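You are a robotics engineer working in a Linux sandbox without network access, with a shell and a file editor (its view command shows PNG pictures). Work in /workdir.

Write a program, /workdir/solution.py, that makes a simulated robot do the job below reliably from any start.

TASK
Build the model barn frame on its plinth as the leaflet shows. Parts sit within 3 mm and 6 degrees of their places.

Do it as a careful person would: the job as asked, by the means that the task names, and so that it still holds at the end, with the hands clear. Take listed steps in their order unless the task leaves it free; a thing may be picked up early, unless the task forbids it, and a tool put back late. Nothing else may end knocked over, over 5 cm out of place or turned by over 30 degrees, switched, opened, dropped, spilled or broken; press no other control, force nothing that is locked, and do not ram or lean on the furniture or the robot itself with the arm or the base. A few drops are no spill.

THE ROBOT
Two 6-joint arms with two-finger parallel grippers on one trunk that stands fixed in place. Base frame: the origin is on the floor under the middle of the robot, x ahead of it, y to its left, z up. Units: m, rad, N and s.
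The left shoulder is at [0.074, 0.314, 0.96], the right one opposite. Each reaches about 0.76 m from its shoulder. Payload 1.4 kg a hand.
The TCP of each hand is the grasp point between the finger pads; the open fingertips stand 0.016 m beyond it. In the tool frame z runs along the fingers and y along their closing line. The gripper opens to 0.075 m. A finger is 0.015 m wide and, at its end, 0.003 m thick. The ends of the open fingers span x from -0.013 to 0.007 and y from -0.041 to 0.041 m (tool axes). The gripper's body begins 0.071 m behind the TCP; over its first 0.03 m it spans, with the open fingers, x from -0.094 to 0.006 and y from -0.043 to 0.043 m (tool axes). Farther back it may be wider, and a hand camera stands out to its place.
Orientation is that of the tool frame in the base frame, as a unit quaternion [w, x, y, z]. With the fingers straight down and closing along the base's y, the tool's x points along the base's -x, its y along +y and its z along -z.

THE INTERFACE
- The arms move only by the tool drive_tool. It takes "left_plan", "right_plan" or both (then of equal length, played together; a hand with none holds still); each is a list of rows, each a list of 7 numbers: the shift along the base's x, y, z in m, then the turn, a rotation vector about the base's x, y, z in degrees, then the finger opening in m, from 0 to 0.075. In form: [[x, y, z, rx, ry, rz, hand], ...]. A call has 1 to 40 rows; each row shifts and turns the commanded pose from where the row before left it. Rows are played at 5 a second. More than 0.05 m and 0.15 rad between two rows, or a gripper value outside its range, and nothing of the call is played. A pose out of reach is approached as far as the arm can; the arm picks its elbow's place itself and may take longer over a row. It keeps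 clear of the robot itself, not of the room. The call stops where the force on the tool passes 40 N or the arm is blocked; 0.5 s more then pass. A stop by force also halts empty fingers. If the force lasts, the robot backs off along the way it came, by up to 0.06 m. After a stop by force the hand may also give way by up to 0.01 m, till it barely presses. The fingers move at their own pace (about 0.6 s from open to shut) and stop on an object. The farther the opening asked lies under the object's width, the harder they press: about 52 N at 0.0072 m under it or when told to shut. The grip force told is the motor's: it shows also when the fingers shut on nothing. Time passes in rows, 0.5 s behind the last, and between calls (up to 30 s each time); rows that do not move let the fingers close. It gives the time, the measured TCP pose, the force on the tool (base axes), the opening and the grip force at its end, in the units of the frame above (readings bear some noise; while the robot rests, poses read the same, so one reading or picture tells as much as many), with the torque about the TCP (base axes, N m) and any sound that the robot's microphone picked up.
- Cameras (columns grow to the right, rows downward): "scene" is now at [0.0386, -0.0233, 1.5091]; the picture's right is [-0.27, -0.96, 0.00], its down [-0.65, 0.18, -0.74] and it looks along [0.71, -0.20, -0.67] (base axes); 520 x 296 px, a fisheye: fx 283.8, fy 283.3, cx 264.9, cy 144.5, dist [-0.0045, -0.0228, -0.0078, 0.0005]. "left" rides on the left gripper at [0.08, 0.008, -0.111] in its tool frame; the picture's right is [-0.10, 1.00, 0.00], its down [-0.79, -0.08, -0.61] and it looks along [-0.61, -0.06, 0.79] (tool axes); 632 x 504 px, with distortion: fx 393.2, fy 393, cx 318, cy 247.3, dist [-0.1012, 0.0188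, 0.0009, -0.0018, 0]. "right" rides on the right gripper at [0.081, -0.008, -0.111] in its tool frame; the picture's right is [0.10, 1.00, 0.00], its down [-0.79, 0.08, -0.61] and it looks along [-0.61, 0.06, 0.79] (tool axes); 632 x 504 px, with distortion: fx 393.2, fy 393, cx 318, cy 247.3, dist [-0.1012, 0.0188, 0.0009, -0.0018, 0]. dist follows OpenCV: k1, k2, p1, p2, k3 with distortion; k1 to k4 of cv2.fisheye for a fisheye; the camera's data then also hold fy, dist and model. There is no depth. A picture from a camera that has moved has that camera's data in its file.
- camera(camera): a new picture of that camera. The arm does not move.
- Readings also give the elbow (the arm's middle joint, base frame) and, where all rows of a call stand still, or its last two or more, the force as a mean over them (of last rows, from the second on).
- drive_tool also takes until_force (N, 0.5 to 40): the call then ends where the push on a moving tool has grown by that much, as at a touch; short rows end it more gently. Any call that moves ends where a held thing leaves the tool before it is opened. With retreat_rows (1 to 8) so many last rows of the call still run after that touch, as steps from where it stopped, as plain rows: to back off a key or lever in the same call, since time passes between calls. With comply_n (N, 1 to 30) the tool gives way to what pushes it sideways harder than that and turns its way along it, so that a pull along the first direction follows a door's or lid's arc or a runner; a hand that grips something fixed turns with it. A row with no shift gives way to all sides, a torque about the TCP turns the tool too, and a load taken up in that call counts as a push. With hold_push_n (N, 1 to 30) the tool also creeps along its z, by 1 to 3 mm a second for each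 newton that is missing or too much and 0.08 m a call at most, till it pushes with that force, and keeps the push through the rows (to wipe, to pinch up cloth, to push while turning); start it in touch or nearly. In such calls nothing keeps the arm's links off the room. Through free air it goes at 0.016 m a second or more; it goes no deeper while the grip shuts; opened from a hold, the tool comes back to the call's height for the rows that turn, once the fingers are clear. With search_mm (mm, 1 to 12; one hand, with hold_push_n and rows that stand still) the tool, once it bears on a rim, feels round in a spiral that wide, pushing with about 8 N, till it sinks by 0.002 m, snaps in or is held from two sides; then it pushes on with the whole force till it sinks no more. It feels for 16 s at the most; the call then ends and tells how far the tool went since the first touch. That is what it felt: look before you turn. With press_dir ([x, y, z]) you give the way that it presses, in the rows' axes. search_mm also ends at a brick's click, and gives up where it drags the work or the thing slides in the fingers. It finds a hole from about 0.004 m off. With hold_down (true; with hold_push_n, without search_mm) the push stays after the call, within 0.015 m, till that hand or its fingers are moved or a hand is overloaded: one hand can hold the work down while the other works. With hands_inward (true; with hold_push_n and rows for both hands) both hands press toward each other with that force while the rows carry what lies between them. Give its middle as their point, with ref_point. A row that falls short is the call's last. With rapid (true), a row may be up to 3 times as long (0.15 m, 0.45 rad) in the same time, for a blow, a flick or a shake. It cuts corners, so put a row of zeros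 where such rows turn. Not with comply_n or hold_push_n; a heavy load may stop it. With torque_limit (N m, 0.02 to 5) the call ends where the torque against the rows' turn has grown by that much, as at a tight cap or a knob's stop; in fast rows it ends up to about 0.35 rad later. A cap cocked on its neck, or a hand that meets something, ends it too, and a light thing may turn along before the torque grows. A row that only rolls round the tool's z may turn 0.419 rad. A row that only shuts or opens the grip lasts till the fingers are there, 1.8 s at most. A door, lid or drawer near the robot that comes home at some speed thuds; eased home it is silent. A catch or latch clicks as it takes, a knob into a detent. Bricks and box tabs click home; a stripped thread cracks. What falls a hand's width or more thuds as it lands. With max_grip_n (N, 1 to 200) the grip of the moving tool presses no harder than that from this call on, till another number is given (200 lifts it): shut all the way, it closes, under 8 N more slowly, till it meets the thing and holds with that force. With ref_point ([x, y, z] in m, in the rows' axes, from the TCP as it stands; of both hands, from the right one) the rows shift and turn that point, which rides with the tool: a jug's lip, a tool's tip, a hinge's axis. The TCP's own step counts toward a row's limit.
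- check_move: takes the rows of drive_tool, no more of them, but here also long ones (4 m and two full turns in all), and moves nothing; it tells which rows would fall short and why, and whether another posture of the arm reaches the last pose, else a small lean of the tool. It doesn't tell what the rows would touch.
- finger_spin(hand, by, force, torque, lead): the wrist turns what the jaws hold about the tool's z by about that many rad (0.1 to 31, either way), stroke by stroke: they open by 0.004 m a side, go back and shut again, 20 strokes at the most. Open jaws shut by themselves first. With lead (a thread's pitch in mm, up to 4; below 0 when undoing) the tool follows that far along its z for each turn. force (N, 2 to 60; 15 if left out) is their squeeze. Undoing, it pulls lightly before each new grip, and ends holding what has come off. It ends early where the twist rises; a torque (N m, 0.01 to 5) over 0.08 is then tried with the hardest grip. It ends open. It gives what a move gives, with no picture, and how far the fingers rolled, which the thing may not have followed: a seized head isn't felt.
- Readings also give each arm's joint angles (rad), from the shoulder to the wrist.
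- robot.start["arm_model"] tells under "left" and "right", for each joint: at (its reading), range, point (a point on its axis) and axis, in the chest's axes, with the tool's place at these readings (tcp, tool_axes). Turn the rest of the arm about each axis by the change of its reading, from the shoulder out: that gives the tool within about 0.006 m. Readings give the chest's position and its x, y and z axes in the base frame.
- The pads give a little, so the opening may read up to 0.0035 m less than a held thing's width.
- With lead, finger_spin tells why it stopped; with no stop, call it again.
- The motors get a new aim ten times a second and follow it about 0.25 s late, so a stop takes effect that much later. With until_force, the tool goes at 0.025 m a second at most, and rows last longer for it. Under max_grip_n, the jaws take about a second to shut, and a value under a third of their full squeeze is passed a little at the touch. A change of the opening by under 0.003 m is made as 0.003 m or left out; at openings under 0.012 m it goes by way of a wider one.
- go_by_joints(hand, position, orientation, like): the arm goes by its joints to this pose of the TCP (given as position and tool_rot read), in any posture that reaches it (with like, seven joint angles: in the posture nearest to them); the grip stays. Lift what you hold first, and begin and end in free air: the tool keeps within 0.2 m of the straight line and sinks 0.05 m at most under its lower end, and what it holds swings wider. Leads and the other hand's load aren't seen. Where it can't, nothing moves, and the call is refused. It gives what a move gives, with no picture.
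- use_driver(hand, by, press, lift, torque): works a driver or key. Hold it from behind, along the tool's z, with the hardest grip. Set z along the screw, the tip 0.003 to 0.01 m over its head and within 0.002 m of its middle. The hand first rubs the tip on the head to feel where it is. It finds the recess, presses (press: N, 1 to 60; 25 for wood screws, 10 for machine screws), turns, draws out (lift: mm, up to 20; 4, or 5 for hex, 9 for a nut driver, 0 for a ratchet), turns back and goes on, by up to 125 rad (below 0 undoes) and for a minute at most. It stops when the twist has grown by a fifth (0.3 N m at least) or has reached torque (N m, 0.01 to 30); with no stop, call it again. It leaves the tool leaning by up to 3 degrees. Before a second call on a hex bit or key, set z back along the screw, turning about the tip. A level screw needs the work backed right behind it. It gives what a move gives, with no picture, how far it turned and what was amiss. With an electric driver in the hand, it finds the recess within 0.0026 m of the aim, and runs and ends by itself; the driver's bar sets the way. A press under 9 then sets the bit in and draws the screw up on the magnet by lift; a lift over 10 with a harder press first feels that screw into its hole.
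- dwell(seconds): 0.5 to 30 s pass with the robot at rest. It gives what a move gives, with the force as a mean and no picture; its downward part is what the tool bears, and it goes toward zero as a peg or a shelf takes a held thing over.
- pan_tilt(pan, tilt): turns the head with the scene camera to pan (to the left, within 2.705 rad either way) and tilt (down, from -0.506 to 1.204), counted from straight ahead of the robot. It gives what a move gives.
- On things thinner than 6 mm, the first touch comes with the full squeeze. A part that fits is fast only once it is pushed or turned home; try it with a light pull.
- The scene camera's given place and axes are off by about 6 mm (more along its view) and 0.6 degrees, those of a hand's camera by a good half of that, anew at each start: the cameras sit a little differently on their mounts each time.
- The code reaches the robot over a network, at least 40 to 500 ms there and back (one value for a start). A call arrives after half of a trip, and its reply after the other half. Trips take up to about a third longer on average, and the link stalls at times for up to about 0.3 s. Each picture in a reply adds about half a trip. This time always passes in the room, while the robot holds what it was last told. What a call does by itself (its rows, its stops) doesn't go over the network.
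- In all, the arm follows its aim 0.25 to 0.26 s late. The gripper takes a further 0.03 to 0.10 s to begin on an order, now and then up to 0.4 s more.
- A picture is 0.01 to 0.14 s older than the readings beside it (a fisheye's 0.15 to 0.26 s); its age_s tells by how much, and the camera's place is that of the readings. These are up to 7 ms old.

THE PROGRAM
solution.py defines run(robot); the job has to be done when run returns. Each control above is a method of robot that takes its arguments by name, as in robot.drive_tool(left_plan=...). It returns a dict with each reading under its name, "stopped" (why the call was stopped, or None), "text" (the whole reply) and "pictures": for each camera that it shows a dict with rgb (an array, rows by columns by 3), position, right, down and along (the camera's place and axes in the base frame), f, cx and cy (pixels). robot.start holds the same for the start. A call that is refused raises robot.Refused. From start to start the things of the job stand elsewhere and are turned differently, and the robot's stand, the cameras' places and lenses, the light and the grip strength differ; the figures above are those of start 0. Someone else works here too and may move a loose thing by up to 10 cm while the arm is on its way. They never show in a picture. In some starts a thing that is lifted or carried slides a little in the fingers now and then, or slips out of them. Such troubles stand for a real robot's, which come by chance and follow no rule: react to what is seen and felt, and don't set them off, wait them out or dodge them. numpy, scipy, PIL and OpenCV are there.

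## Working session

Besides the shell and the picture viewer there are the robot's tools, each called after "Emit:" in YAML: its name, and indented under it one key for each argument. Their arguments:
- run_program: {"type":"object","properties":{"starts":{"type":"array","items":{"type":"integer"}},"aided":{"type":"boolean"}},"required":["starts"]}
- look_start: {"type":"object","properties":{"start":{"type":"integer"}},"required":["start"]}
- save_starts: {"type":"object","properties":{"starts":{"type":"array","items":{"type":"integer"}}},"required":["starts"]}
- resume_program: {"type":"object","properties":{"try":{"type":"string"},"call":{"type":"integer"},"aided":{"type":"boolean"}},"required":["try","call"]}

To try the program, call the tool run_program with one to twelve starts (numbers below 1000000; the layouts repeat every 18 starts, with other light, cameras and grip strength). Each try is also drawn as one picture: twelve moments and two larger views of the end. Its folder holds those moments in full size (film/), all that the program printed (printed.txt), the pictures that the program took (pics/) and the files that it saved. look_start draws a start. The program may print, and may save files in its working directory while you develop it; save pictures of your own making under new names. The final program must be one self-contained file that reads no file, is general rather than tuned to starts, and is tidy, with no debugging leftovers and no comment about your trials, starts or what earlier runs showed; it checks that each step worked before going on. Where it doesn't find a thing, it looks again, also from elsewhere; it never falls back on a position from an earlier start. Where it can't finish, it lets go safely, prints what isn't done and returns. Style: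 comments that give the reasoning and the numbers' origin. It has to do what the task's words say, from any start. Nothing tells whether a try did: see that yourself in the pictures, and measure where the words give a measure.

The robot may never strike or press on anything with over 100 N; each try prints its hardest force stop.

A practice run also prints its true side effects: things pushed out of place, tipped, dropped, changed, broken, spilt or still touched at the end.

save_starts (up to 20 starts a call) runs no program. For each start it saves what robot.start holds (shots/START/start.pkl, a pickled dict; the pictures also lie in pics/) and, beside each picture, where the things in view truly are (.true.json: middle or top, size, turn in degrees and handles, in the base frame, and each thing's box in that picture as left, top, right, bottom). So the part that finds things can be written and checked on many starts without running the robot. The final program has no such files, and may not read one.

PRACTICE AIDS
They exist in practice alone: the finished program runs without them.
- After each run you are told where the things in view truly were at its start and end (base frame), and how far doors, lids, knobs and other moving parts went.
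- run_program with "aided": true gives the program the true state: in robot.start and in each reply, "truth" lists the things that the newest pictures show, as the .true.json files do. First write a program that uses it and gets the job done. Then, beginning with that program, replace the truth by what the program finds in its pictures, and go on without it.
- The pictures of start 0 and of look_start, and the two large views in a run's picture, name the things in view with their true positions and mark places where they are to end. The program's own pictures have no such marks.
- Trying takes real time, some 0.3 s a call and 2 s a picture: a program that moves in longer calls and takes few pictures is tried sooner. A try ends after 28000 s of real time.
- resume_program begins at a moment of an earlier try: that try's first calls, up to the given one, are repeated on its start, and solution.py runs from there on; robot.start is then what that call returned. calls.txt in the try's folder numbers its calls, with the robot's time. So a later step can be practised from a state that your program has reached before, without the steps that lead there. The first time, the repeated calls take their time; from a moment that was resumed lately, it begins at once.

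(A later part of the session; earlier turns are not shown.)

```bash
cd /workdir; cat prog/e_arm.py prog/f_plan.py
```

```text
# ------------------------------------------------------------------------------------------------------- arms

class Arm(Body):
    """An arm as a body: its pose is the true tool's, its states are the errors of its joint readings."""

    # Zero errors grow toward the wrist (the hand is 2 to 6 degrees off), each gear has some play, and a rest of
    # about 2 mrad changes from place to place.
    ZERO = np.array([0.5, 0.5, 0.6, 2.5, 1.3, 2.5]) * DEG
    PLAY = np.array([0.3, 0.1, 0.1, 0.1, 0.15, 0.15]) * DEG
    REST = 0.002
    SAG = np.full(6, 0.6) * DEG
    # Friction keeps a sliding joint this far behind its aim; at the shoulder it grows with the load. Small steps stick
    # and slip, but a steady ramp repeats this lag to about 2 mrad.
    LAG = np.array([6, 23, 14, 12, 12, 9]) * 1e-3

    def __init__(self, world, robot, name):
        self.robot, self.name, self.side = robot, name, 1 if name == "left" else -1
        self.errors, self.motor, self.sense, self.held = np.zeros(24), None, np.zeros(6), None
        mount = Body(world, "mount", None, np.eye(4), spread(0, 0))
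        mount.loosen(spread(15, (0.25, 1, 0)), shift(*shoulder(self.side)))
        super().__init__(world, "hand", mount, np.eye(4), np.r_[np.full(6, self.REST), self.ZERO, self.PLAY, self.SAG])
        self.fingers = [Body(world, "finger", self, np.eye(4), spread((0, 0.15, 0), 0), finger_shape(s, s == self.side))
                        for s in (1, -1)]
        self.opening, self.parked = WIDE_OPEN, False
        # The trim is learned from every move: an offset of the commanded pose, and each joint's extra lag either way.
        self.trim, self.doubt = np.zeros(18), np.eye(18) * 0.004 ** 2
        self.anchor(robot.start)
        bracket = inv(self.told_pose(robot.start)) @ camera_pose(robot.start["pictures"][name])
        self.camera = Body(world, "camera", self, bracket, spread(3.5, 0.4))
        # The errors make up for one another so far that the fingertips lie within some millimetres of their readings.
        H = (adjoint(shift(*-self.T[:3, 3])) @ self.lever())[:3]
        world.P = world.P - world.P @ H.T @ inv(H @ world.P @ H.T + np.eye(3) * (4 * MM) ** 2) @ H @ world.P

    def told_pose(self, reply):
        w, x, y, z = reply[self.name + "_tool_rot"]
        return frame(Rotation.from_quat([x, y, z, w]).as_matrix(), reply[self.name + "_position"])

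    def motors(self, reply):
        a, s = reply[self.name + "_joint angles"], -self.side
        return np.array([s * a[0], a[1], a[3], a[4], s * (a[5] - np.pi / 2), s * a[6]])

    def read(self, reply):
        motor = self.motors(reply)
        if self.motor is not None and (motor != self.motor).any():
            kept, rest = 0.85 * np.exp(-norm(motor - self.motor) / 0.5), slice(self.states.start, self.states.start + 6)
            self.errors[:6] *= kept
            self.world.P[rest] *= kept
            self.world.P[:, rest] *= kept
            self.world.P[rest, rest] += (1 - kept ** 2) * self.REST ** 2 * np.eye(6)
        self.motor, self.width = motor, reply[self.name + "_grip_width"]
        for finger, sign in zip(self.fingers, (1, -1)):
            finger.attach(self, shift(y=sign * self.width / 2), spread((0, 0.15, 0), 0))
        self.correct(0)

    def terms(self, q, sense):
        """The joints' errors per state, in a posture and with each gear's play taken up in the given sense."""
        frames = joint_frames(self.side, q)
        weight_at = carry(frames[-1], [0.01, 0, 0.06])
        load = [np.cross(weight_at - T[:3, 3], [0, 0, -1]) @ T[:3, axis] / arm
                for T, axis, arm in zip(frames, JOINT_AXES, (1, 0.4, 0.25, 0.1, 0.05, 0.01))]
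        return np.hstack([np.eye(6), np.eye(6), np.diag(sense), np.diag(load)])

    def correct(self, step):
        self.errors = self.errors + step
        self.q = self.motor + self.terms(self.motor, self.sense) @ self.errors
        self.T = tool_at(self.side, self.q)

    def axes(self, q):
        """The tool's small motion about the base frame's origin, per turn of each joint."""
        return np.array([adjoint(T)[:, 3 + axis] for T, axis in zip(joint_frames(self.side, q), JOINT_AXES)]).T

    def lever(self):
        S = self.parent.lever()
        S[:, self.states] = adjoint(self.parent.T) @ self.axes(self.q) @ self.terms(self.motor, self.sense)
        return S

    def solids(self, T, width, load=None):
        """The shapes of forearm and hand with the tool at T, and of a load given as (shape, pose in the tool's frame)."""
        pieces = [(finger.shape, shift(y=sign * width / 2)) for finger, sign in zip(self.fingers, (1, -1))]
        pieces += [(self.shape, np.eye(4)), (self.camera.shape, self.camera.T)] + ([load] if load else [])
        elbow = self.parent.T @ joint_frames(self.side, self.solve(T)[0])[2]
        return [(shape, T @ place) for shape, place in pieces] + [(SHAPES["forearm"], elbow)]

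    def load(self):
        return self.held and (self.held.shape, self.held.T)

    def tool(self, q):
        return self.parent.T @ tool_at(self.side, q)

    def solve(self, T):
        return joints_for(self.side, inv(self.parent.T) @ T, self.errors[6:12] + self.errors[18:] * [0, 1, 1, 0, 0, 0])

    def joints(self, T):
        q, margin = self.solve(T)
        if margin < 0.01:
            raise Setback("the pose is out of reach")
        return q

    def anchor(self, reply):
        """At the start and after a stop, the robot counts its rows from where the arm is."""
        self.read(reply)
        self.aim, self.way, self.trim[:6] = self.motor, np.zeros(6), 0
        self.doubt[:6, :6] += np.diag(spread(4, 0.5)) ** 2

    def send(self, aims, rest=2, **options):
        """Play one row for each of the joints' aims, and some rows of rest."""
        poses, steps = [tool_at(self.side, q) for q in [self.aim, *aims]], []
        for step in map(offset, poses, poses[1:]):
            count = int(max(norm(step[:3]) / 0.045, norm(step[3:]) / 0.145)) + 1       # a row's limits
            steps += [step / count] * count
        steps += [np.zeros(6)] * rest
        rows = [[*map(float, np.r_[step[:3], step[3:] / DEG]), float(self.opening)] for step in steps]
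        for first in range(0, len(rows), 40):
            reply = self.robot.drive_tool(**{self.name + "_plan": rows[first:first + 40]}, **options)
            if reply["stopped"] or any("reach" in key for key in reply):
                self.anchor(reply)
                # The fingers do their work even where the arm stands at the edge of its reach.
                if reply["stopped"] or len(aims):
                    raise Setback(f"the {self.name} arm stopped: {reply['stopped'] or 'out of reach'}")
        self.aim = [self.aim, *aims][-1]
        self.sense = np.tanh((self.aim - self.motors(reply)) / 0.005)
        self.read(reply)
        if self.held and self.opening == 0 and self.width < 4 * MM:
            raise Setback(f"the {self.held.kind} has left the fingers")

    def trim_terms(self, q):
        return np.hstack([inv(adjoint(shift(*-tool_at(self.side, q)[:3, 3])) @ self.axes(q)),
                          np.diag(self.way < 0), np.diag(self.way > 0)])

    def learn(self, miss, slid, noise):
        """Update the trim by what the sliding joints missed. The tool's height scatters by 2 mm from call to call."""
        H = self.trim_terms(self.q)[slid]
        self.doubt += np.diag(np.r_[spread(0.5, 0.03), np.full(12, 0.001)]) ** 2
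        scatter = np.outer(H[:, Z], H[:, Z]) * 0.002 ** 2 + np.eye(len(H)) * noise ** 2
        gain = self.doubt @ H.T @ inv(H @ self.doubt @ H.T + scatter)
        self.trim += gain @ miss[slid]
        self.doubt -= gain @ H @ self.doubt

    def move(self, path, rate, free=True):
        """Take the true arm through the postures in path, no joint faster than rate (rad a row). Only moves that end
        in free air teach the trim."""
        def aim_for(posture):
            terms = self.terms(posture, self.way)
            lag = self.LAG * self.way * [1, 0.15 + 0.85 * abs(terms[1, 19]), 1, 1, 1, 1]
            return posture - terms @ self.errors + lag + self.trim_terms(posture) @ self.trim

        aims, q = [self.aim], self.q
        for goal in path:
            # A joint that reverses has its friction taken up first, so that all joints set off together.
            way = np.where(np.abs(goal - q) > 0.004, np.sign(goal - q), self.way)
            if (way != self.way).any():
                self.way = way
                aims.append(aim_for(q))
            start, end = aims[-1], aim_for(goal)
            step = offset(tool_at(self.side, start), tool_at(self.side, end))
            count = int(max(np.abs(end - start).max() / rate, norm(step[:3]) / 0.03, np.abs(end - start).sum() / 0.14)) + 1
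            aims += list(np.linspace(start, end, count + 1)[1:])
            slid, q = np.abs(goal - q) > 0.015, goal
        self.send(aims[1:])
        if free and slid.any():
            self.learn(q - self.q, slid, 0.001 if rate < 0.012 else 0.004)

    def line(self, goal, rate=0.015, free=True):
        """Move the tool straight to goal, in pieces of 20 mm, over which the joints' arcs are straight enough."""
        start = self.pose()
        step = offset(start, goal)
        count = int(norm(step[:3]) / 0.02) + 1
        self.move([self.joints(nudged(start, step * (k + 1) / count)) for k in range(count)], rate, free)

    def run_up(self, goal):
        """The posture from which to creep to goal: every joint gets 20 mrad of steady sliding at least, and in the
        sense in which it will go on when the tool is lowered further."""
        q = self.joints(goal)
        down = self.solve(shift(z=-0.012) @ goal)[0] - q
        return q - np.where(np.abs(down) > 0.003, np.sign(down), self.side) * np.maximum(np.abs(down), 0.02)

    def creep(self, goal):
        """Reach goal to about half a millimetre, from 12 mm above."""
        start, end = self.run_up(goal), self.joints(goal)
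        if np.abs(start - self.q).max() > 0.008:
            self.move([start], 0.03)
        self.move([end], min(np.abs(end - start).max() / 5.5, 0.01))

    def grip(self, opening, force=40):
        self.opening = opening
        self.send([], rest=5, max_grip_n=force)

    def haul(self, goal):
        """Drag what the hand grips to goal. Under some 10 N the soft joints trail by centimetres, so their aims are
        pushed on until they follow. The strain is taken off again at the end, or the hand would leap when it opens."""
        start, push = self.pose(), np.zeros(6)
        step = offset(start, goal)
        count = int(norm(step[:3]) / 0.015 + norm(step[3:]) / 0.12) + 1
        for k in range(1, count + 12):
            wanted = nudged(start, step * min(k / count, 1))
            left = offset(self.pose(), goal)
            if norm(left[:2]) < 4 * MM and abs(left[5]) < 2 * DEG:
                break
            aim = self.joints(wanted) - self.q + self.motor + push
            self.send(np.linspace(self.aim, aim, 5)[1:], rest=0)
            push = np.clip(push + 0.6 * np.clip(self.joints(wanted) - self.q, -0.08, 0.08), -0.4, 0.4)
        self.send(np.linspace(self.aim, self.motor, 12)[1:])
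        self.way = np.zeros(6)


# ---------------------------------------------------------------------------------------------- grips and paths

DEEP = 3 * MM


def clearance(movers, obstacles, limit):
    """The least distance between two lists of (shape, pose), capped at limit. Of a deep overlap it tells only that."""
    for b, Tb in obstacles:
        centre = carry(Tb, b.middle)
        for a, Ta in movers:
            if norm(carry(Ta, a.middle) - centre) < a.radius + b.radius + limit:
                T = inv(Tb) @ Ta
                limit = a.distance(carry(inv(T), b.outline), b.distance(carry(T, a.outline), limit))
                if limit < -DEEP:
                    return limit
    return limit


# A way to hold a part: the tool's pose in the part's frame, the width between the fingers, and a cost.
Grip = collections.namedtuple("Grip", "T width cost")
PINCH = shift(z=10 * MM)


def grip_at(point, quarter, pitch, width, by_tip=False, cost=0.0):
    """The point is where the fingers' ends pinch, or with by_tip where their lowest corner comes."""
    lean = turn(Y, -pitch * DEG) @ FINGERS_DOWN @ inv(PINCH)
    lowest = carry(lean, box((-5, 5), (0,), (16.2,)) * MM)[:, 2].min()
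    # Steep pitches serve parts that lie on their side; 3.7 mm less depth keeps the fingertips off the table.
    shy = -3.7 * MM * np.sign(pitch) * (abs(pitch) >= 45)
    return Grip(shift(*np.array(point) * MM) @ turn(Z, quarter * np.pi / 2) @ shift(shy, 0, -lowest * by_tip) @ lean,
                width * MM, cost)


def beam_grips(kind, rolls, tip):
    """For a beam that is rolled by these quarter turns, with the fingertips that far above its underside. It is best
    held 30 mm past the middle: clear of the middle truss, and with its own middle in view. The other places are for
    when the arm does not reach that far, or something lies beside the beam."""
    shape, grips = SHAPES[kind], []
    for roll, pitch, higher in itertools.product(rolls, PITCHES, (0, 3)):
        _, width, height = np.abs(carry(turn(X, roll * np.pi / 2), shape.high - shape.low))
        underside = shift(*shape.middle) @ turn(X, roll * np.pi / 2) @ shift(z=-height / 2)
        for x, cost in ((30, 0), (-35, 1), (65, 3), (-60, 4)):
            grip = grip_at((x, 0, tip + higher), 0, pitch, width / MM, True, (cost + higher) / 2)
            grips.append(grip._replace(T=underside @ grip.T))
    return grips


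PITCHES = list(range(-40, 41, 10))
STEEP = PITCHES + [sign * pitch for sign in (1, -1) for pitch in (45, 50, 55, 60, 75, 90, 105, 120)]
# For a beam that is upright, on its side and upside down.
BEAM_GRIPS = {kind: [beam_grips(kind, [0], tip), beam_grips(kind, [1, -1], 2.6), beam_grips(kind, [2], tip)]
              for kind, tip in (("plate", 2.6), ("purlin", 4), ("ridge", 8))}
# Posts are held near the top, a truss by its cheeks, which shows the camera its face, and the lantern by its eaves.
GRIPS = {"post": [grip_at((0, 0, 80), 0, pitch, 14) for pitch in STEEP],
         "truss": [grip_at((0, 0, 62 if abs(pitch) < 70 else 67), 1, pitch, 24, abs(pitch) < 70) for pitch in STEEP],
         "lantern": [grip_at((0, 0, 33), k, pitch, 30) for k in (0, 1) for pitch in STEEP],
         "plinth": [grip_at((0, y, z), k, pitch, 30, True) for y in (-48, 48) for k, z in ((0, 17), (1, 24.5))
                    for pitch in PITCHES],
         **{kind: by_roll[0] for kind, by_roll in BEAM_GRIPS.items()}}
# Fallen among the holders and rails, a post may leave room anywhere along its length, and a truss at its king post.
STEEPEST = [pitch for pitch in STEEP if abs(pitch) >= 60]
SPARE_GRIPS = {"post": [grip_at((-shy * np.sign(pitch), 0, z), 0, pitch, 14, cost=2 + shy)
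                        for z in range(6, 92, 4) for pitch in STEEPEST for shy in (0, 3)],
               "truss": [grip_at((0, 0, z), 1, pitch, 10, cost=2) for z in (21, 25, 29) for pitch in STEEPEST]}


def roll_of(part):
    """By how many quarter turns, 0 to 2, a beam is rolled from upright, as it lies or as its hand has it."""
    up = -part.T[Z, :3] if part.parent.kind == "hand" else part.pose()[Z, :3]
    return round(abs(np.arctan2(up[Y], up[Z])) / (np.pi / 2)) if part.kind in BEAM_GRIPS else 0


def grips_for(part):
    if part.kind in BEAM_GRIPS:
        return BEAM_GRIPS[part.kind][roll_of(part)]
    fallen = part.pose()[Z, Z] < 0.9
    return GRIPS[part.kind] + (SPARE_GRIPS.get(part.kind, []) if fallen else [])


def raised(T, height):
    """A tool pose, moved upward within the plane of its fingers, so that they pass what is between them."""
    return shift(*height * unit([0, 0, 1] - T[Z, Y] * T[:3, Y])) @ T


def cheapest(costs):
    """The indices of an array's finite entries, the least first."""
    return np.transpose(np.unravel_index(np.argsort(costs, None)[:np.isfinite(costs).sum()], costs.shape))


def twins(kind):
    """The turns that leave a part looking the same."""
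    return np.array([turn(Z, k * np.pi / 2) for k in (range(4) if kind == "post" else (0, 2))])


def route(arm, goal, obstacles, load, flare=0.2):
    """Postures that lead to goal. The room kept round the path flares out from its ends to 20 mm. The path is straight
    in the joints, between rungs above either end: straight up while the arm reaches, then by the shoulder alone."""
    ends = np.array([arm.tool(q)[:3, 3] for q in (arm.q, goal)])
    width = max(arm.width, arm.opening)
    # The hand may start in touch with something, and then only must not get deeper into it.
    slack = np.array([clearance(arm.solids(arm.pose(), width, load), obstacles, 2 * MM) - 1 * MM, 1 * MM])

    def free(a, b):
        length = norm(arm.tool(a)[:3, 3] - arm.tool(b)[:3, 3]) + 0.15 * np.abs(a - b)[3:].sum()
        for q in np.linspace(a, b, int(length / 0.015) + 2)[1:]:
            T = arm.tool(q)
            need = min(0.02, (slack + flare * norm(ends - T[:3, 3], axis=1)).min())
            if clearance(arm.solids(T, width, load), obstacles, need) < need:
                return False
        return True

    def ladder(q):
        rungs = [q]
        for _ in range(6):
            higher, margin = arm.solve(shift(z=0.035) @ arm.tool(rungs[-1]))
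            higher = higher if margin > 0.05 else rungs[-1] - 0.07 * np.eye(6)[1]
            if not free(rungs[-1], higher):
                break
            rungs.append(higher)
        return rungs

    up, down = ladder(arm.q), ladder(goal)
    for i, j in sorted(np.ndindex(len(up), len(down)), key=lambda pair: sum(pair) + 0.1 * abs(pair[0] - pair[1])):
        if free(up[i], down[j]):
            return up[1:i + 1] + down[j::-1]
    if flare > 0.1:
        return route(arm, goal, obstacles, load, 0.05)
    raise Setback("there is no free path")
```

```bash
cd /workdir; awk '$1>=360 && $1<=416' runs/029_start421/log.txt | cut -c1-230; cat ov.py | head -50
```

```text
360 r  put   d[ 0.7 -0.6 -0.5] err[ 0.8 -0.1 14.5][-0.3 -0.2  0.2] slip[ 0. -0.  0.][ 0.1  0.  -0. ] purlin:117/0.64 low 
363 r  put   d[0.5 0.2 0.4] err[ 0.9 -0.  15.2][ 0.  -0.4 -0.2] slip[-0. -0.  0.][ 0.1  0.  -0.1] purlin:117/0.63 low 
366 r  put   d[ 0.1 -0.1 -0.6] err[ 0.7  0.2 15.2][ 0.1 -0.1  0.2] slip[ 0. -0.  0.][ 0.1 -0.  -0.1] purlin:117/0.59 low 
369 r  put   d[ 0.8 -0.1  0.5] err[-1.7 -1.4 15.1][-0.3  0.2 -0.3] slip[ 0. -0.  0.][ 0.1  0.  -0. ] purlin:117/0.60 low 
371 rP put   d[ 0.7 -1.1 -0.5] err[-0.2  1.3  8.1][-3.3 -0.2 -0.4] roof[ 0.2 -1.8 -0.1] slip[-1.  -0.3 -2.3][ 0.2  4.3 -0.2] purlin:115/0.72 low 
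373 rP put   d[-0.8 -0.5 -0.2] err[-0.   1.5  8.1][-3.3  0.1 -0.3] roof[ 0.7 -1.  -0.1] slip[-1.1 -0.3 -2.7][ 0.3  4.9 -0.3] purlin:113/0.70 low plin:66/0.36
377 r  put   d[ 0.6 -1.  -0.2] err[ 1.7  0.4 18.9][-4.8  0.4 -0.1] slip[-0.8 -0.1 -2.7][-0.2  5.2  0. ] purlin:114/0.71 low 
380 r  put   d[ 0.6 -1.  -0.5] err[ 1.2 -2.2 14.8][-0.2  0.2  0.4] slip[0. 0. 0.][-0.1  0.   0. ] purlin:114/0.73 low 
383 r  put   d[0.2 0.6 0.5] err[ 0.6 -0.1 15.7][ 0.4  0.3 -0.2] slip[-0.  0.  0.][-0.1  0.   0.1] purlin:113/0.73 low 
385 rP put   d[ 0.5 -0.9 -0.7] err[ 0.8 -0.8  2.9][-1.  -0.5  0.3] roof[ 1.8 -1.9  0.1] slip[-0.3 -0.  -0.6][-0.   1.2 -0. ] purlin:111/0.63 low 
387 rP put   d[-0.8 -3.7 -1.2] err[ 0.9 -0.5  2.9][-1.  -0.9  0.3] roof[ 0.8 -1.3 -0.1] slip[-0.4 -0.  -0.8][-0.   1.5 -0. ] purlin:115/0.68 low plin:115/0.25
391 r  put   d[ 0.6 -0.5 -0.4] err[ 1.  -0.2 15.6][-2.1  0.2  0.4] slip[-0.4 -0.1 -1.1][-0.1  2.3 -0. ] purlin:110/0.73 low 
394 r  put   d[ 0.5 -0.3 -0.5] err[ 0.4  0.3 16. ][-0.1  0.1  0.1] slip[-0.  0. -0.][-0.  0.  0.] purlin:113/0.72 low 
396 rP put   d[ 1.   0.2 -0.2] err[1.4 1.8 6.3][-3.9 -1.3  0.3] roof[ 0.8 -1.6  0.2] slip[-1.  -0.5 -2.5][ 0.7  5.  -0.8] purlin:100/0.67 low 
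398 rP put   d[-2.7 -0.7 -0.7] err[0.2 2.2 5.1][-2.  -1.7 -1. ] roof[ 2.1 -2.2 -0.2] slip[-0.3  0.7 -1.4][1.2 3.8 0.4] purlin:108/0.73 low plat:85/0.42 plin:78/0.23
402 r  put   d[ 0.3 -0.3 -0.1] err[ 0.4 -2.  17.2][-6.   0.8  0.3] slip[-1.  -0.1 -2.6][-0.2  6.1 -0.2] purlin:97/0.67 low 
405 r  put   d[ 0.5 -0.9 -0.3] err[-0.3  0.5 16.1][-0.3  0.4 -0.1] slip[-0.  0.  0.][-0.1  0.   0. ] purlin:98/0.66 low 
407 rP put   d[0.4 1.4 0.1] err[0.3 1.  5.4][-3.5 -0.4  0.3] roof[ 1.  -2.3  0.2] slip[-0.7 -0.2 -2. ][-0.2  4.4 -0.3] purlin:56/0.70 low 
409 rP put   d[-2.   1.8 -0.7] err[0.9 1.8 5.4][-3.5 -1.1  0.5] roof[ 2.5 -2.3 -0. ] slip[-0.9 -0.3 -2.3][-0.1  5.  -0.6] purlin:47/0.73 low 
413 r  put   d[ 0.2 -0.3 -0.4] err[ 1.9 -1.4 16.4][ 0.3 -0.1  0.2] slip[-0. -0. -0.][-0. -0. -0.] purlin:97/0.23 low purl:97/0.23
414 r  put   d[ 0.   0.  -0.1] err[ 1.9 -1.4 16.4][ 0.3 -0.1  0.2] slip[-0. -0.  0.][ 0. -0. -0.] purlin:96/0.23 low purl:96/0.23
# ov.py run [-c cols] [-z x0,y0,x1,y1] [-r] n1 n2 ... : overlays of snapshots
exec(open('rp.py').read())
TABLE=Shape([(box((200,780),(-600,700),(-20,0)),MAT)],.02)
FING={(s,c):finger_shape(s,c) for s in (1,-1) for c in (True,False)}
def snap_bodies(s):
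    w=World(); cam=Body(w,'camera',None,s['eye'],spread(0,0)); v=View(dict(s['pic'],rgb=cv2.imread(s['pic']['file'])[...,::-1].copy()),cam)
    B=[]; O=[]; k=0; side=1 if s['cam']=='left' else -1
    for kind,T,par,_ in s['things']:
        sh=TABLE if kind=='table' else SHAPES.get(kind)
        if kind=='finger':
            sg=(1,-1)[k%2]; sd=side if k<2 else -side; k+=1; sh=FING[sg,sg==sd]
        (O if kind in('table','hand','leaflet') or k>2 else B).append(Body(w,kind,None,T,spread(0,0),sh))
    return w,v,B,O
if __name__=='__main__' and len(sys.argv)>2:
    a=sys.argv[1:]; run_=a.pop(0); st,L=load(run_); S={s['n']:s for s in list(SNAP.values())[0]}; cols=3; crop=None; raw=False; ims=[]
    while a:
        x=a.pop(0)
        if x=='-c': cols=int(a.pop(0))
        elif x=='-z': crop=list(map(int,a.pop(0).split(',')))
        elif x=='-r': raw=not raw
        else:
            w,v,B,O=snap_bodies(S[int(x)]); im=draw(v,None if raw else Edges(v,B,O),3 if crop else 2,crop=crop); cv2.putText(im,x,(5,30),0,1,(255,0,255),2); ims.append(im)
    sheet(ims,cols,width=1600)
```

```bash
cd /workdir; python ov.py runs/029_start421 -c 2 369 373 387 398 && cp tmp/a.png tmp/a1.png; python ov.py runs/029_start421 -c 2 -r 373 409 413 414
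```

```text
(no output)
```

View /workdir/tmp/a1.png

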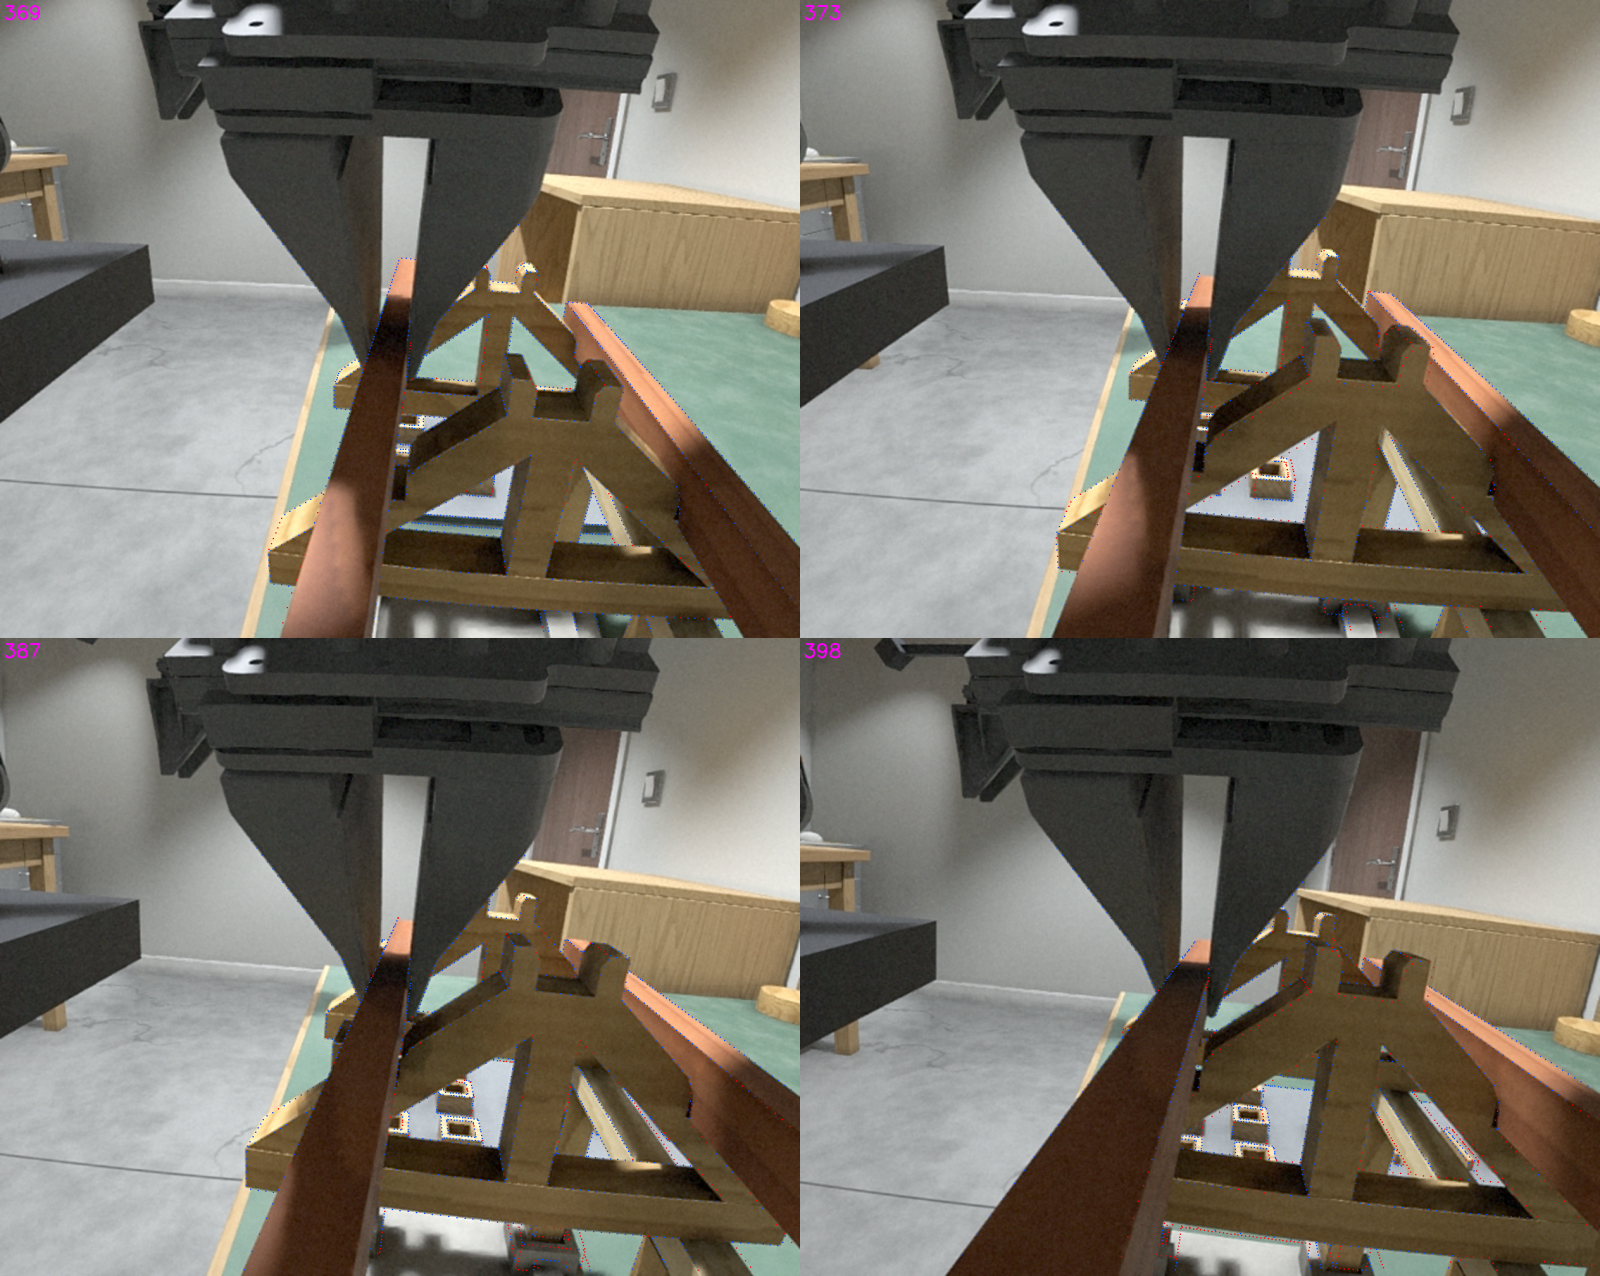

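View /workdir/tmp/a.png

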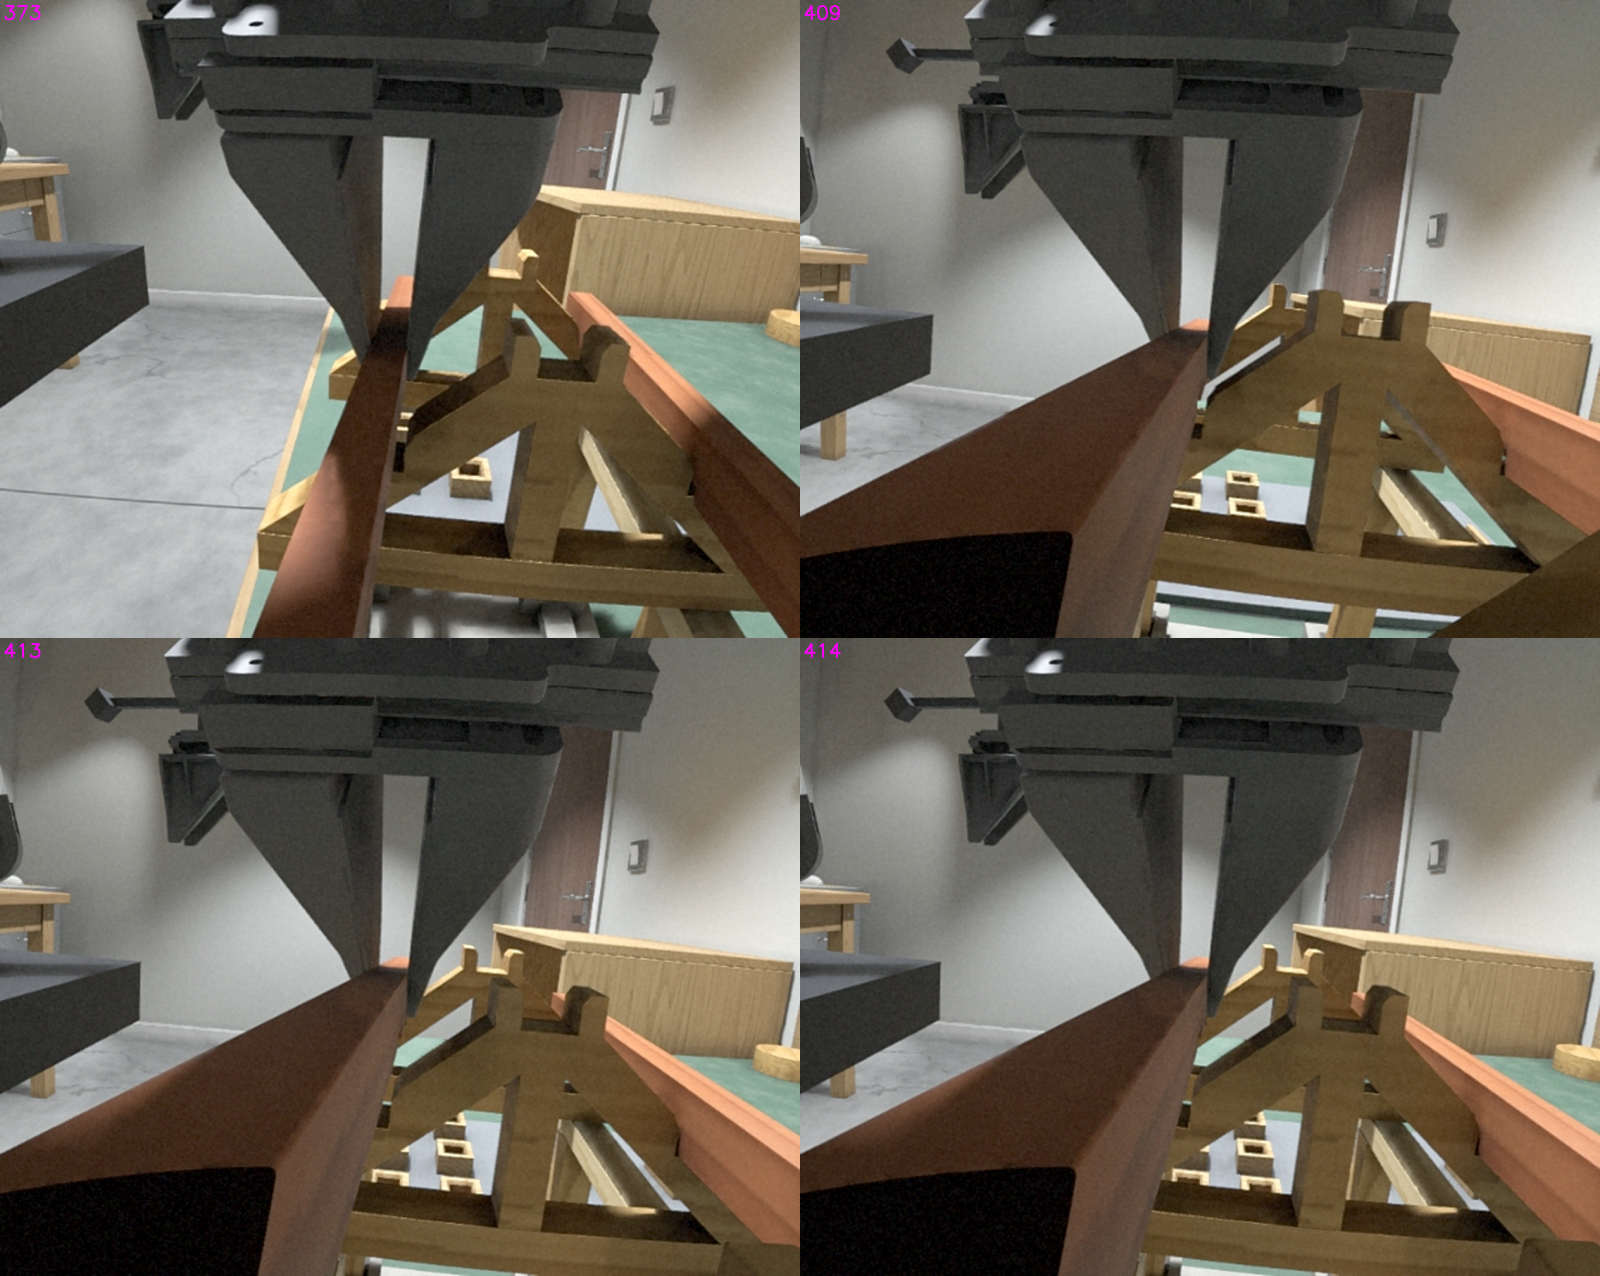

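```bash
cd /workdir; cat prog/z_dev.py; cat rp.py; cat tr.py
```

```text
# ---- DEV
import pickle,sys,time,traceback,os,io
np.set_printoptions(suppress=True,linewidth=220,precision=1)
SNAPS=[]; REC=[]; JOB=[]
class Recorder:
    def __init__(s,robot): s.r=robot; s.start=robot.start; s.Refused=robot.Refused; s.log=[]; s.truth=robot.start.get('truth'); s.npic=0; REC[:]=[s]
    def __getattr__(s,name):
        def call(**kw):
            r=getattr(s.r,name)(**kw)
            e={k:v for k,v in r.items() if k!='pictures'}
            e['pictures']={c:{k:v for k,v in p.items() if k!='rgb'} for c,p in r.get('pictures',{}).items()}
            s.log.append((name,kw,e))
            if name=='camera': s.truth=r.get('truth'); s.npic+=1
            if 'leant' in r['text']: print('!LEANT',len(s.log),[l[:70] for l in r['text'].split('\n') if 'leant' in l])
            if 'sound' in r['text'] or 'hear' in r['text']: print('!SOUND',len(s.log),[l[:60] for l in r['text'].split('\n') if 'sound' in l or 'hear' in l])
            return {k:v for k,v in r.items() if k!='truth'}
        return call
def rep(res): return ' '.join('%s:%d/%.2f'%(b.kind[:4],n,s) for b,(n,s,*_) in res.items() if n>40)
LAST={}
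_obs=World.observe
def observe(self,view,bodies,scenery):
    res=_obs(self,view,bodies,scenery); LAST.update(res=res,bodies=bodies,scenery=scenery); return res
World.observe=observe
def snap(view,fits):
    r=REC[0]; c=list(r.log[-1][2]['pictures'])[0]
    SNAPS.append(dict(n=len(r.log),cam=c,eye=view.camera.pose(),things=[(b.kind,b.pose(),b.parent.kind if b.parent else None,tuple(fits.get(b,(0,0)))) for b in [*LAST['bodies'],*LAST['scenery']]]))
_look=Scene.look
def look(self,arm):
    f=sys._getframe(1); T=arm.pose(); Th=arm.held and arm.held.T
    tag='P' if f.f_code.co_name=='pressed_pose' else ' '
    while f.f_code.co_name in('watch','lower','pressed_pose'): f=f.f_back
    view=_look(self,arm); L=f.f_locals; out='%3d %s %-5s d%s'%(len(self.robot.log),arm.name[0]+tag,f.f_code.co_name[:5],offset(T,arm.pose())[:3]*1e3)
    res={b:(b.fit.count,b.fit.share) for b in LAST['bodies']}
    snap(view,res); part=L.get('part')
    if part is not None:
        if arm.held and 'place' in L:
            g=L['base'].pose()@L['place']; e=offset(g,part.pose()); out+=' err%s%s'%(e[:3]*1e3,e[3:]/DEG)
        elif 'place' in L:
            e=offset(L['place'],inv(L['base'].pose())@part.pose()); out+=' SET%s%s'%(e[:3]*1e3,e[3:]/DEG)
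        elif not arm.held and 'leg' in L:
            e=offset(part.pose()@L['leg'].twin@L['leg'].grip.T,arm.pose()); out+=' err%s%s'%(e[:3]*1e3,e[3:]/DEG)
        if tag=='P': out+=' roof%s'%(self.roof.T[:3,3]*1e3)
        if Th is not None and arm.held: e=offset(Th,arm.held.T); out+=' slip%s%s'%(e[:3]*1e3,e[3:]/DEG)
        out+=' %s:%d/%.2f'%(part.kind,*res.get(part,(0,0)))
    if f.f_code.co_name=='inspect':
        for b in self.parts:
            if b.parent.kind in('roof','ridge') and b.kind in SLIDING: out+=' %s@%.1f(%d)'%(b.kind,(inv(self.plinth.pose())@b.pose())[0,3]*1e3,b.fit.ends)
    out+=''.join(' v%s%.0f'%(b.kind[:2],b.votes) for b in self.parts if b.kind in LOOKALIKE and b.votes<SURE and b.fit.count>60)
    low={b:v for b,v in res.items() if v[1]<.45}
    print(out,'low',rep(low)); return view
Scene.look=look
def traced(cls,name,say):
    f=getattr(cls,name)
    def g(self,*a,**k):
        t=time.process_time()
        try: r=f(self,*a,**k)
        except Setback as e: print('  x',name,e); raise
        s=say(self,r,*a,**k)
        if s: print(s,'(%.1fs)'%(time.process_time()-t))
        return r
    setattr(cls,name,g)
def pose_text(T): return '%s yaw %.0f up %s'%(T[:3,3]*1e3,heading(T)/DEG,np.round(T[2,:3],1))
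def leg_text(leg): return '%s %s cost %.1f pitch %.0f open %.0f/%.0f to %s %s'%(leg.part.kind,leg.arm.name,leg.cost,np.arccos(-leg.grip.T[2,2])/DEG,(leg.taking-leg.grip.width)*1e3,(leg.leaving-leg.grip.width)*1e3,pose_text(leg.base.pose()@leg.place),'STOP'*(leg.base.kind=='table'))
traced(Job,'next_leg',lambda s,r:r and 'LEG '+leg_text(r))
traced(Job,'drag_plan',lambda s,r:'DRAG from '+pose_text(s.plinth.pose())+(' '+leg_text(r) if r else ' none'))
traced(Job,'meeting',lambda s,r,g:'MEET %s %s taker grip x %.0f pitch %.0f cost %.1f'%(g.name,pose_text(r[0]@g.held.T),r[1].grip.T[0,3]*1e3,np.arcsin(r[1].grip.T[0,2])/DEG,r[1].cost))
traced(Scene,'guess',lambda s,r,b,*a,**k:'guess %s %s'%(b.kind,pose_text(b.pose())))
traced(Scene,'adopt',lambda s,r,b,*a,**k:'adopt %s %s %s'%(b.kind,r,pose_text(b.pose())))
traced(Scene,'verify',lambda s,r,b:'!verified %d %s %s'%(len(s.robot.log),b.kind,pose_text(b.pose())) if s.tries else 'verified %s %s'%(b.kind,pose_text(b.pose())))
_rec=Job.recover
def recover(self,s): print('!at',len(self.robot.log),end=' '); _rec(self,s)
Job.recover=recover
_init=Job.__init__
def init(self,robot): JOB[:]=[self]; _init(self,robot)
Job.__init__=init
# drop test: let go of a carried part on purpose
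DROPS={}; DROP_AT=(0.2,0.6)
DROP=[]; CARRIES=collections.Counter(); DRNG=[]
_put=Job.put
def put(self,leg):
    if not DRNG: DRNG.append(np.random.default_rng(int(abs(self.robot.start['pictures']['left']['position'][0])*1e7)))
    k=leg.part.kind; DROP[:]=[DRNG[0].uniform(*DROP_AT)] if CARRIES[k] in DROPS.get(k,()) else []; CARRIES[k]+=1
    if k in MIS and CARRIES[k]==1 and leg.base is not self.table: leg=leg._replace(place=leg.place@shift(x=MIS[k]*DRNG[0].choice([-1,1]))); print('!MISLAY',k)
    return _put(self,leg)
Job.put=put
# rework test: lay beams off lengthwise and hide that until the lantern is on
MIS={}
_occ=Job.occupant
def occupant(self,seat,covered):
    global CREPT
    if MIS and seat.kind in SLIDING and not any(self.layings[p] for p in self.parts if p.kind=='lantern'):
        old=CREPT; CREPT=0.01; r=_occ(self,seat,True); CREPT=old; return r
    return _occ(self,seat,covered)
Job.occupant=occupant
_send=Arm.send
def send(self,aims,rest=2,**o):
    if DROP and self.held and len(aims):
        f=DROP.pop(); _send(self,aims[:int(f*len(aims))+1]); print('!DROP',len(REC[0].log),self.held.kind,'%.2f'%f,self.held.middle()*1e3)
        self.opening=self.width+0.008; _send(self,[],rest=4); self.opening=0; _send(self,[],rest=6)
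    return _send(self,aims,rest,**o)
Arm.send=send
_run=run
def run(robot):
    r=Recorder(robot); t=time.process_time(); out=io.StringIO()
    try:
        with contextlib.redirect_stdout(out): _run(r)
    except Exception as e:
        print('FAIL',repr(e)[:150],[(f.name,f.lineno) for f in traceback.extract_tb(e.__traceback__)])
    finally:
        job=JOB[0]; text=out.getvalue()
        lines=[l.replace('Setback: ','')[:100] for l in text.split('\n') if l[:1]=='!' or l[:4] in('Setb','Look','Not ','The ','MEET')]
        print(*(lines if len(lines)<18 else lines[:15]+['...%d'%len(lines)]+lines[-2:]),sep='\n')
        print('calls',len(r.log),'pics',r.npic,'legs',sum(job.tries.values()),'cpu %.0f'%(time.process_time()-t))
        if not os.environ.get('REPLAY'):
            open('log.txt','w').write(text); pickle.dump((r.start,r.log,SNAPS),open('log.pkl','wb'))
        else: LAST['text']=text
# replay: exec(open('rp.py').read()); job=replay('runs/011_start1',stop=N)
import os,io,contextlib
os.environ['REPLAY']='1'
exec(open('dv.py').read())
exec(open('prog/z_dev.py').read())
class Done(BaseException): pass
SNAP={}
def load(run):
    if not run.startswith('runs'): run=glob.glob('runs/%s_*'%run)[0]
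    st,L,*S=pickle.load(open(run+'/log.pkl','rb')); files=[f for f in sorted(glob.glob(run+'/pics/*.png'),key=lambda f:int(f.split('/')[-1].split('_')[0])) if '/000_' not in f]; k=0
    for n,kw,e in L:
        for c,p in e['pictures'].items(): p['file']=files[k]; assert c in files[k].split('/')[-1],(c,files[k]); k+=1
    for s in (S[0] if S else []): s['pic']=L[s['n']-1][2]['pictures'][s['cam']]
    SNAP[run]=S[0] if S else None
    return st,L
def pic(e):
    return {c:dict(p,rgb=cv2.imread(p['file'])[...,::-1].copy()) for c,p in e['pictures'].items()}
class Replay:
    class Refused(Exception): pass
    def __init__(s,run,stop): s.start,s.L=load(run); s.i=0; s.stop=stop or len(s.L)
    def __getattr__(s,name):
        def call(**kw):
            if s.i>=s.stop: raise Done()
            n,k,e=s.L[s.i]
            if n!=name or set(k)!=set(kw): print('DIVERGED at',s.i+1,n,name); raise Done()
            s.i+=1; return dict(e,pictures=pic(e))
        return call
def replay(run_,stop=None,tail=600):
    try: run(Replay(run_,stop))
    except Done: pass
    print(LAST['text'][-tail:]); return JOB[0]
# true errors on the plinth from the last truth of aided runs
import sys,glob,pickle,numpy as np
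np.set_printoptions(suppress=True,precision=1,linewidth=200)
NOM={'barn post':[(x,y,71.5) for x in(-96,0,96) for y in(-48,48)],'wall plate':[(0,-48,115),(0,48,115)],'roof truss':[(x,0,154.5) for x in(-96,0,96)],'roof purlin':[(0,-38,162),(0,38,162)],'ridge beam':[(0,0,191)],'roof lantern':[(0,0,217.5)]}
for r in sys.argv[1:]:
    L=pickle.load(open(r+'/log.pkl','rb'))[1]; T=[e['truth'] for _,_,e in L if e.get('truth') and any(t['name']=='barn plinth' for t in e['truth'])][-1]
    p=[t for t in T if t['name']=='barn plinth'][0]; a=np.radians(p['yaw']); R=np.array([[np.cos(a),np.sin(a),0],[-np.sin(a),np.cos(a),0],[0,0,1]]); print(r)
    for n,N in NOM.items():
        o=[]
        for t in T:
            if t['name']==n:
                c=R@(np.array(t['centre'])-[*p['centre'][:2],.74])*1e3; d=c-N; o.append(str(d[np.linalg.norm(d,axis=1).argmin()])+'t%d'%t['tilt'])
        print('  ',n,*o)
```

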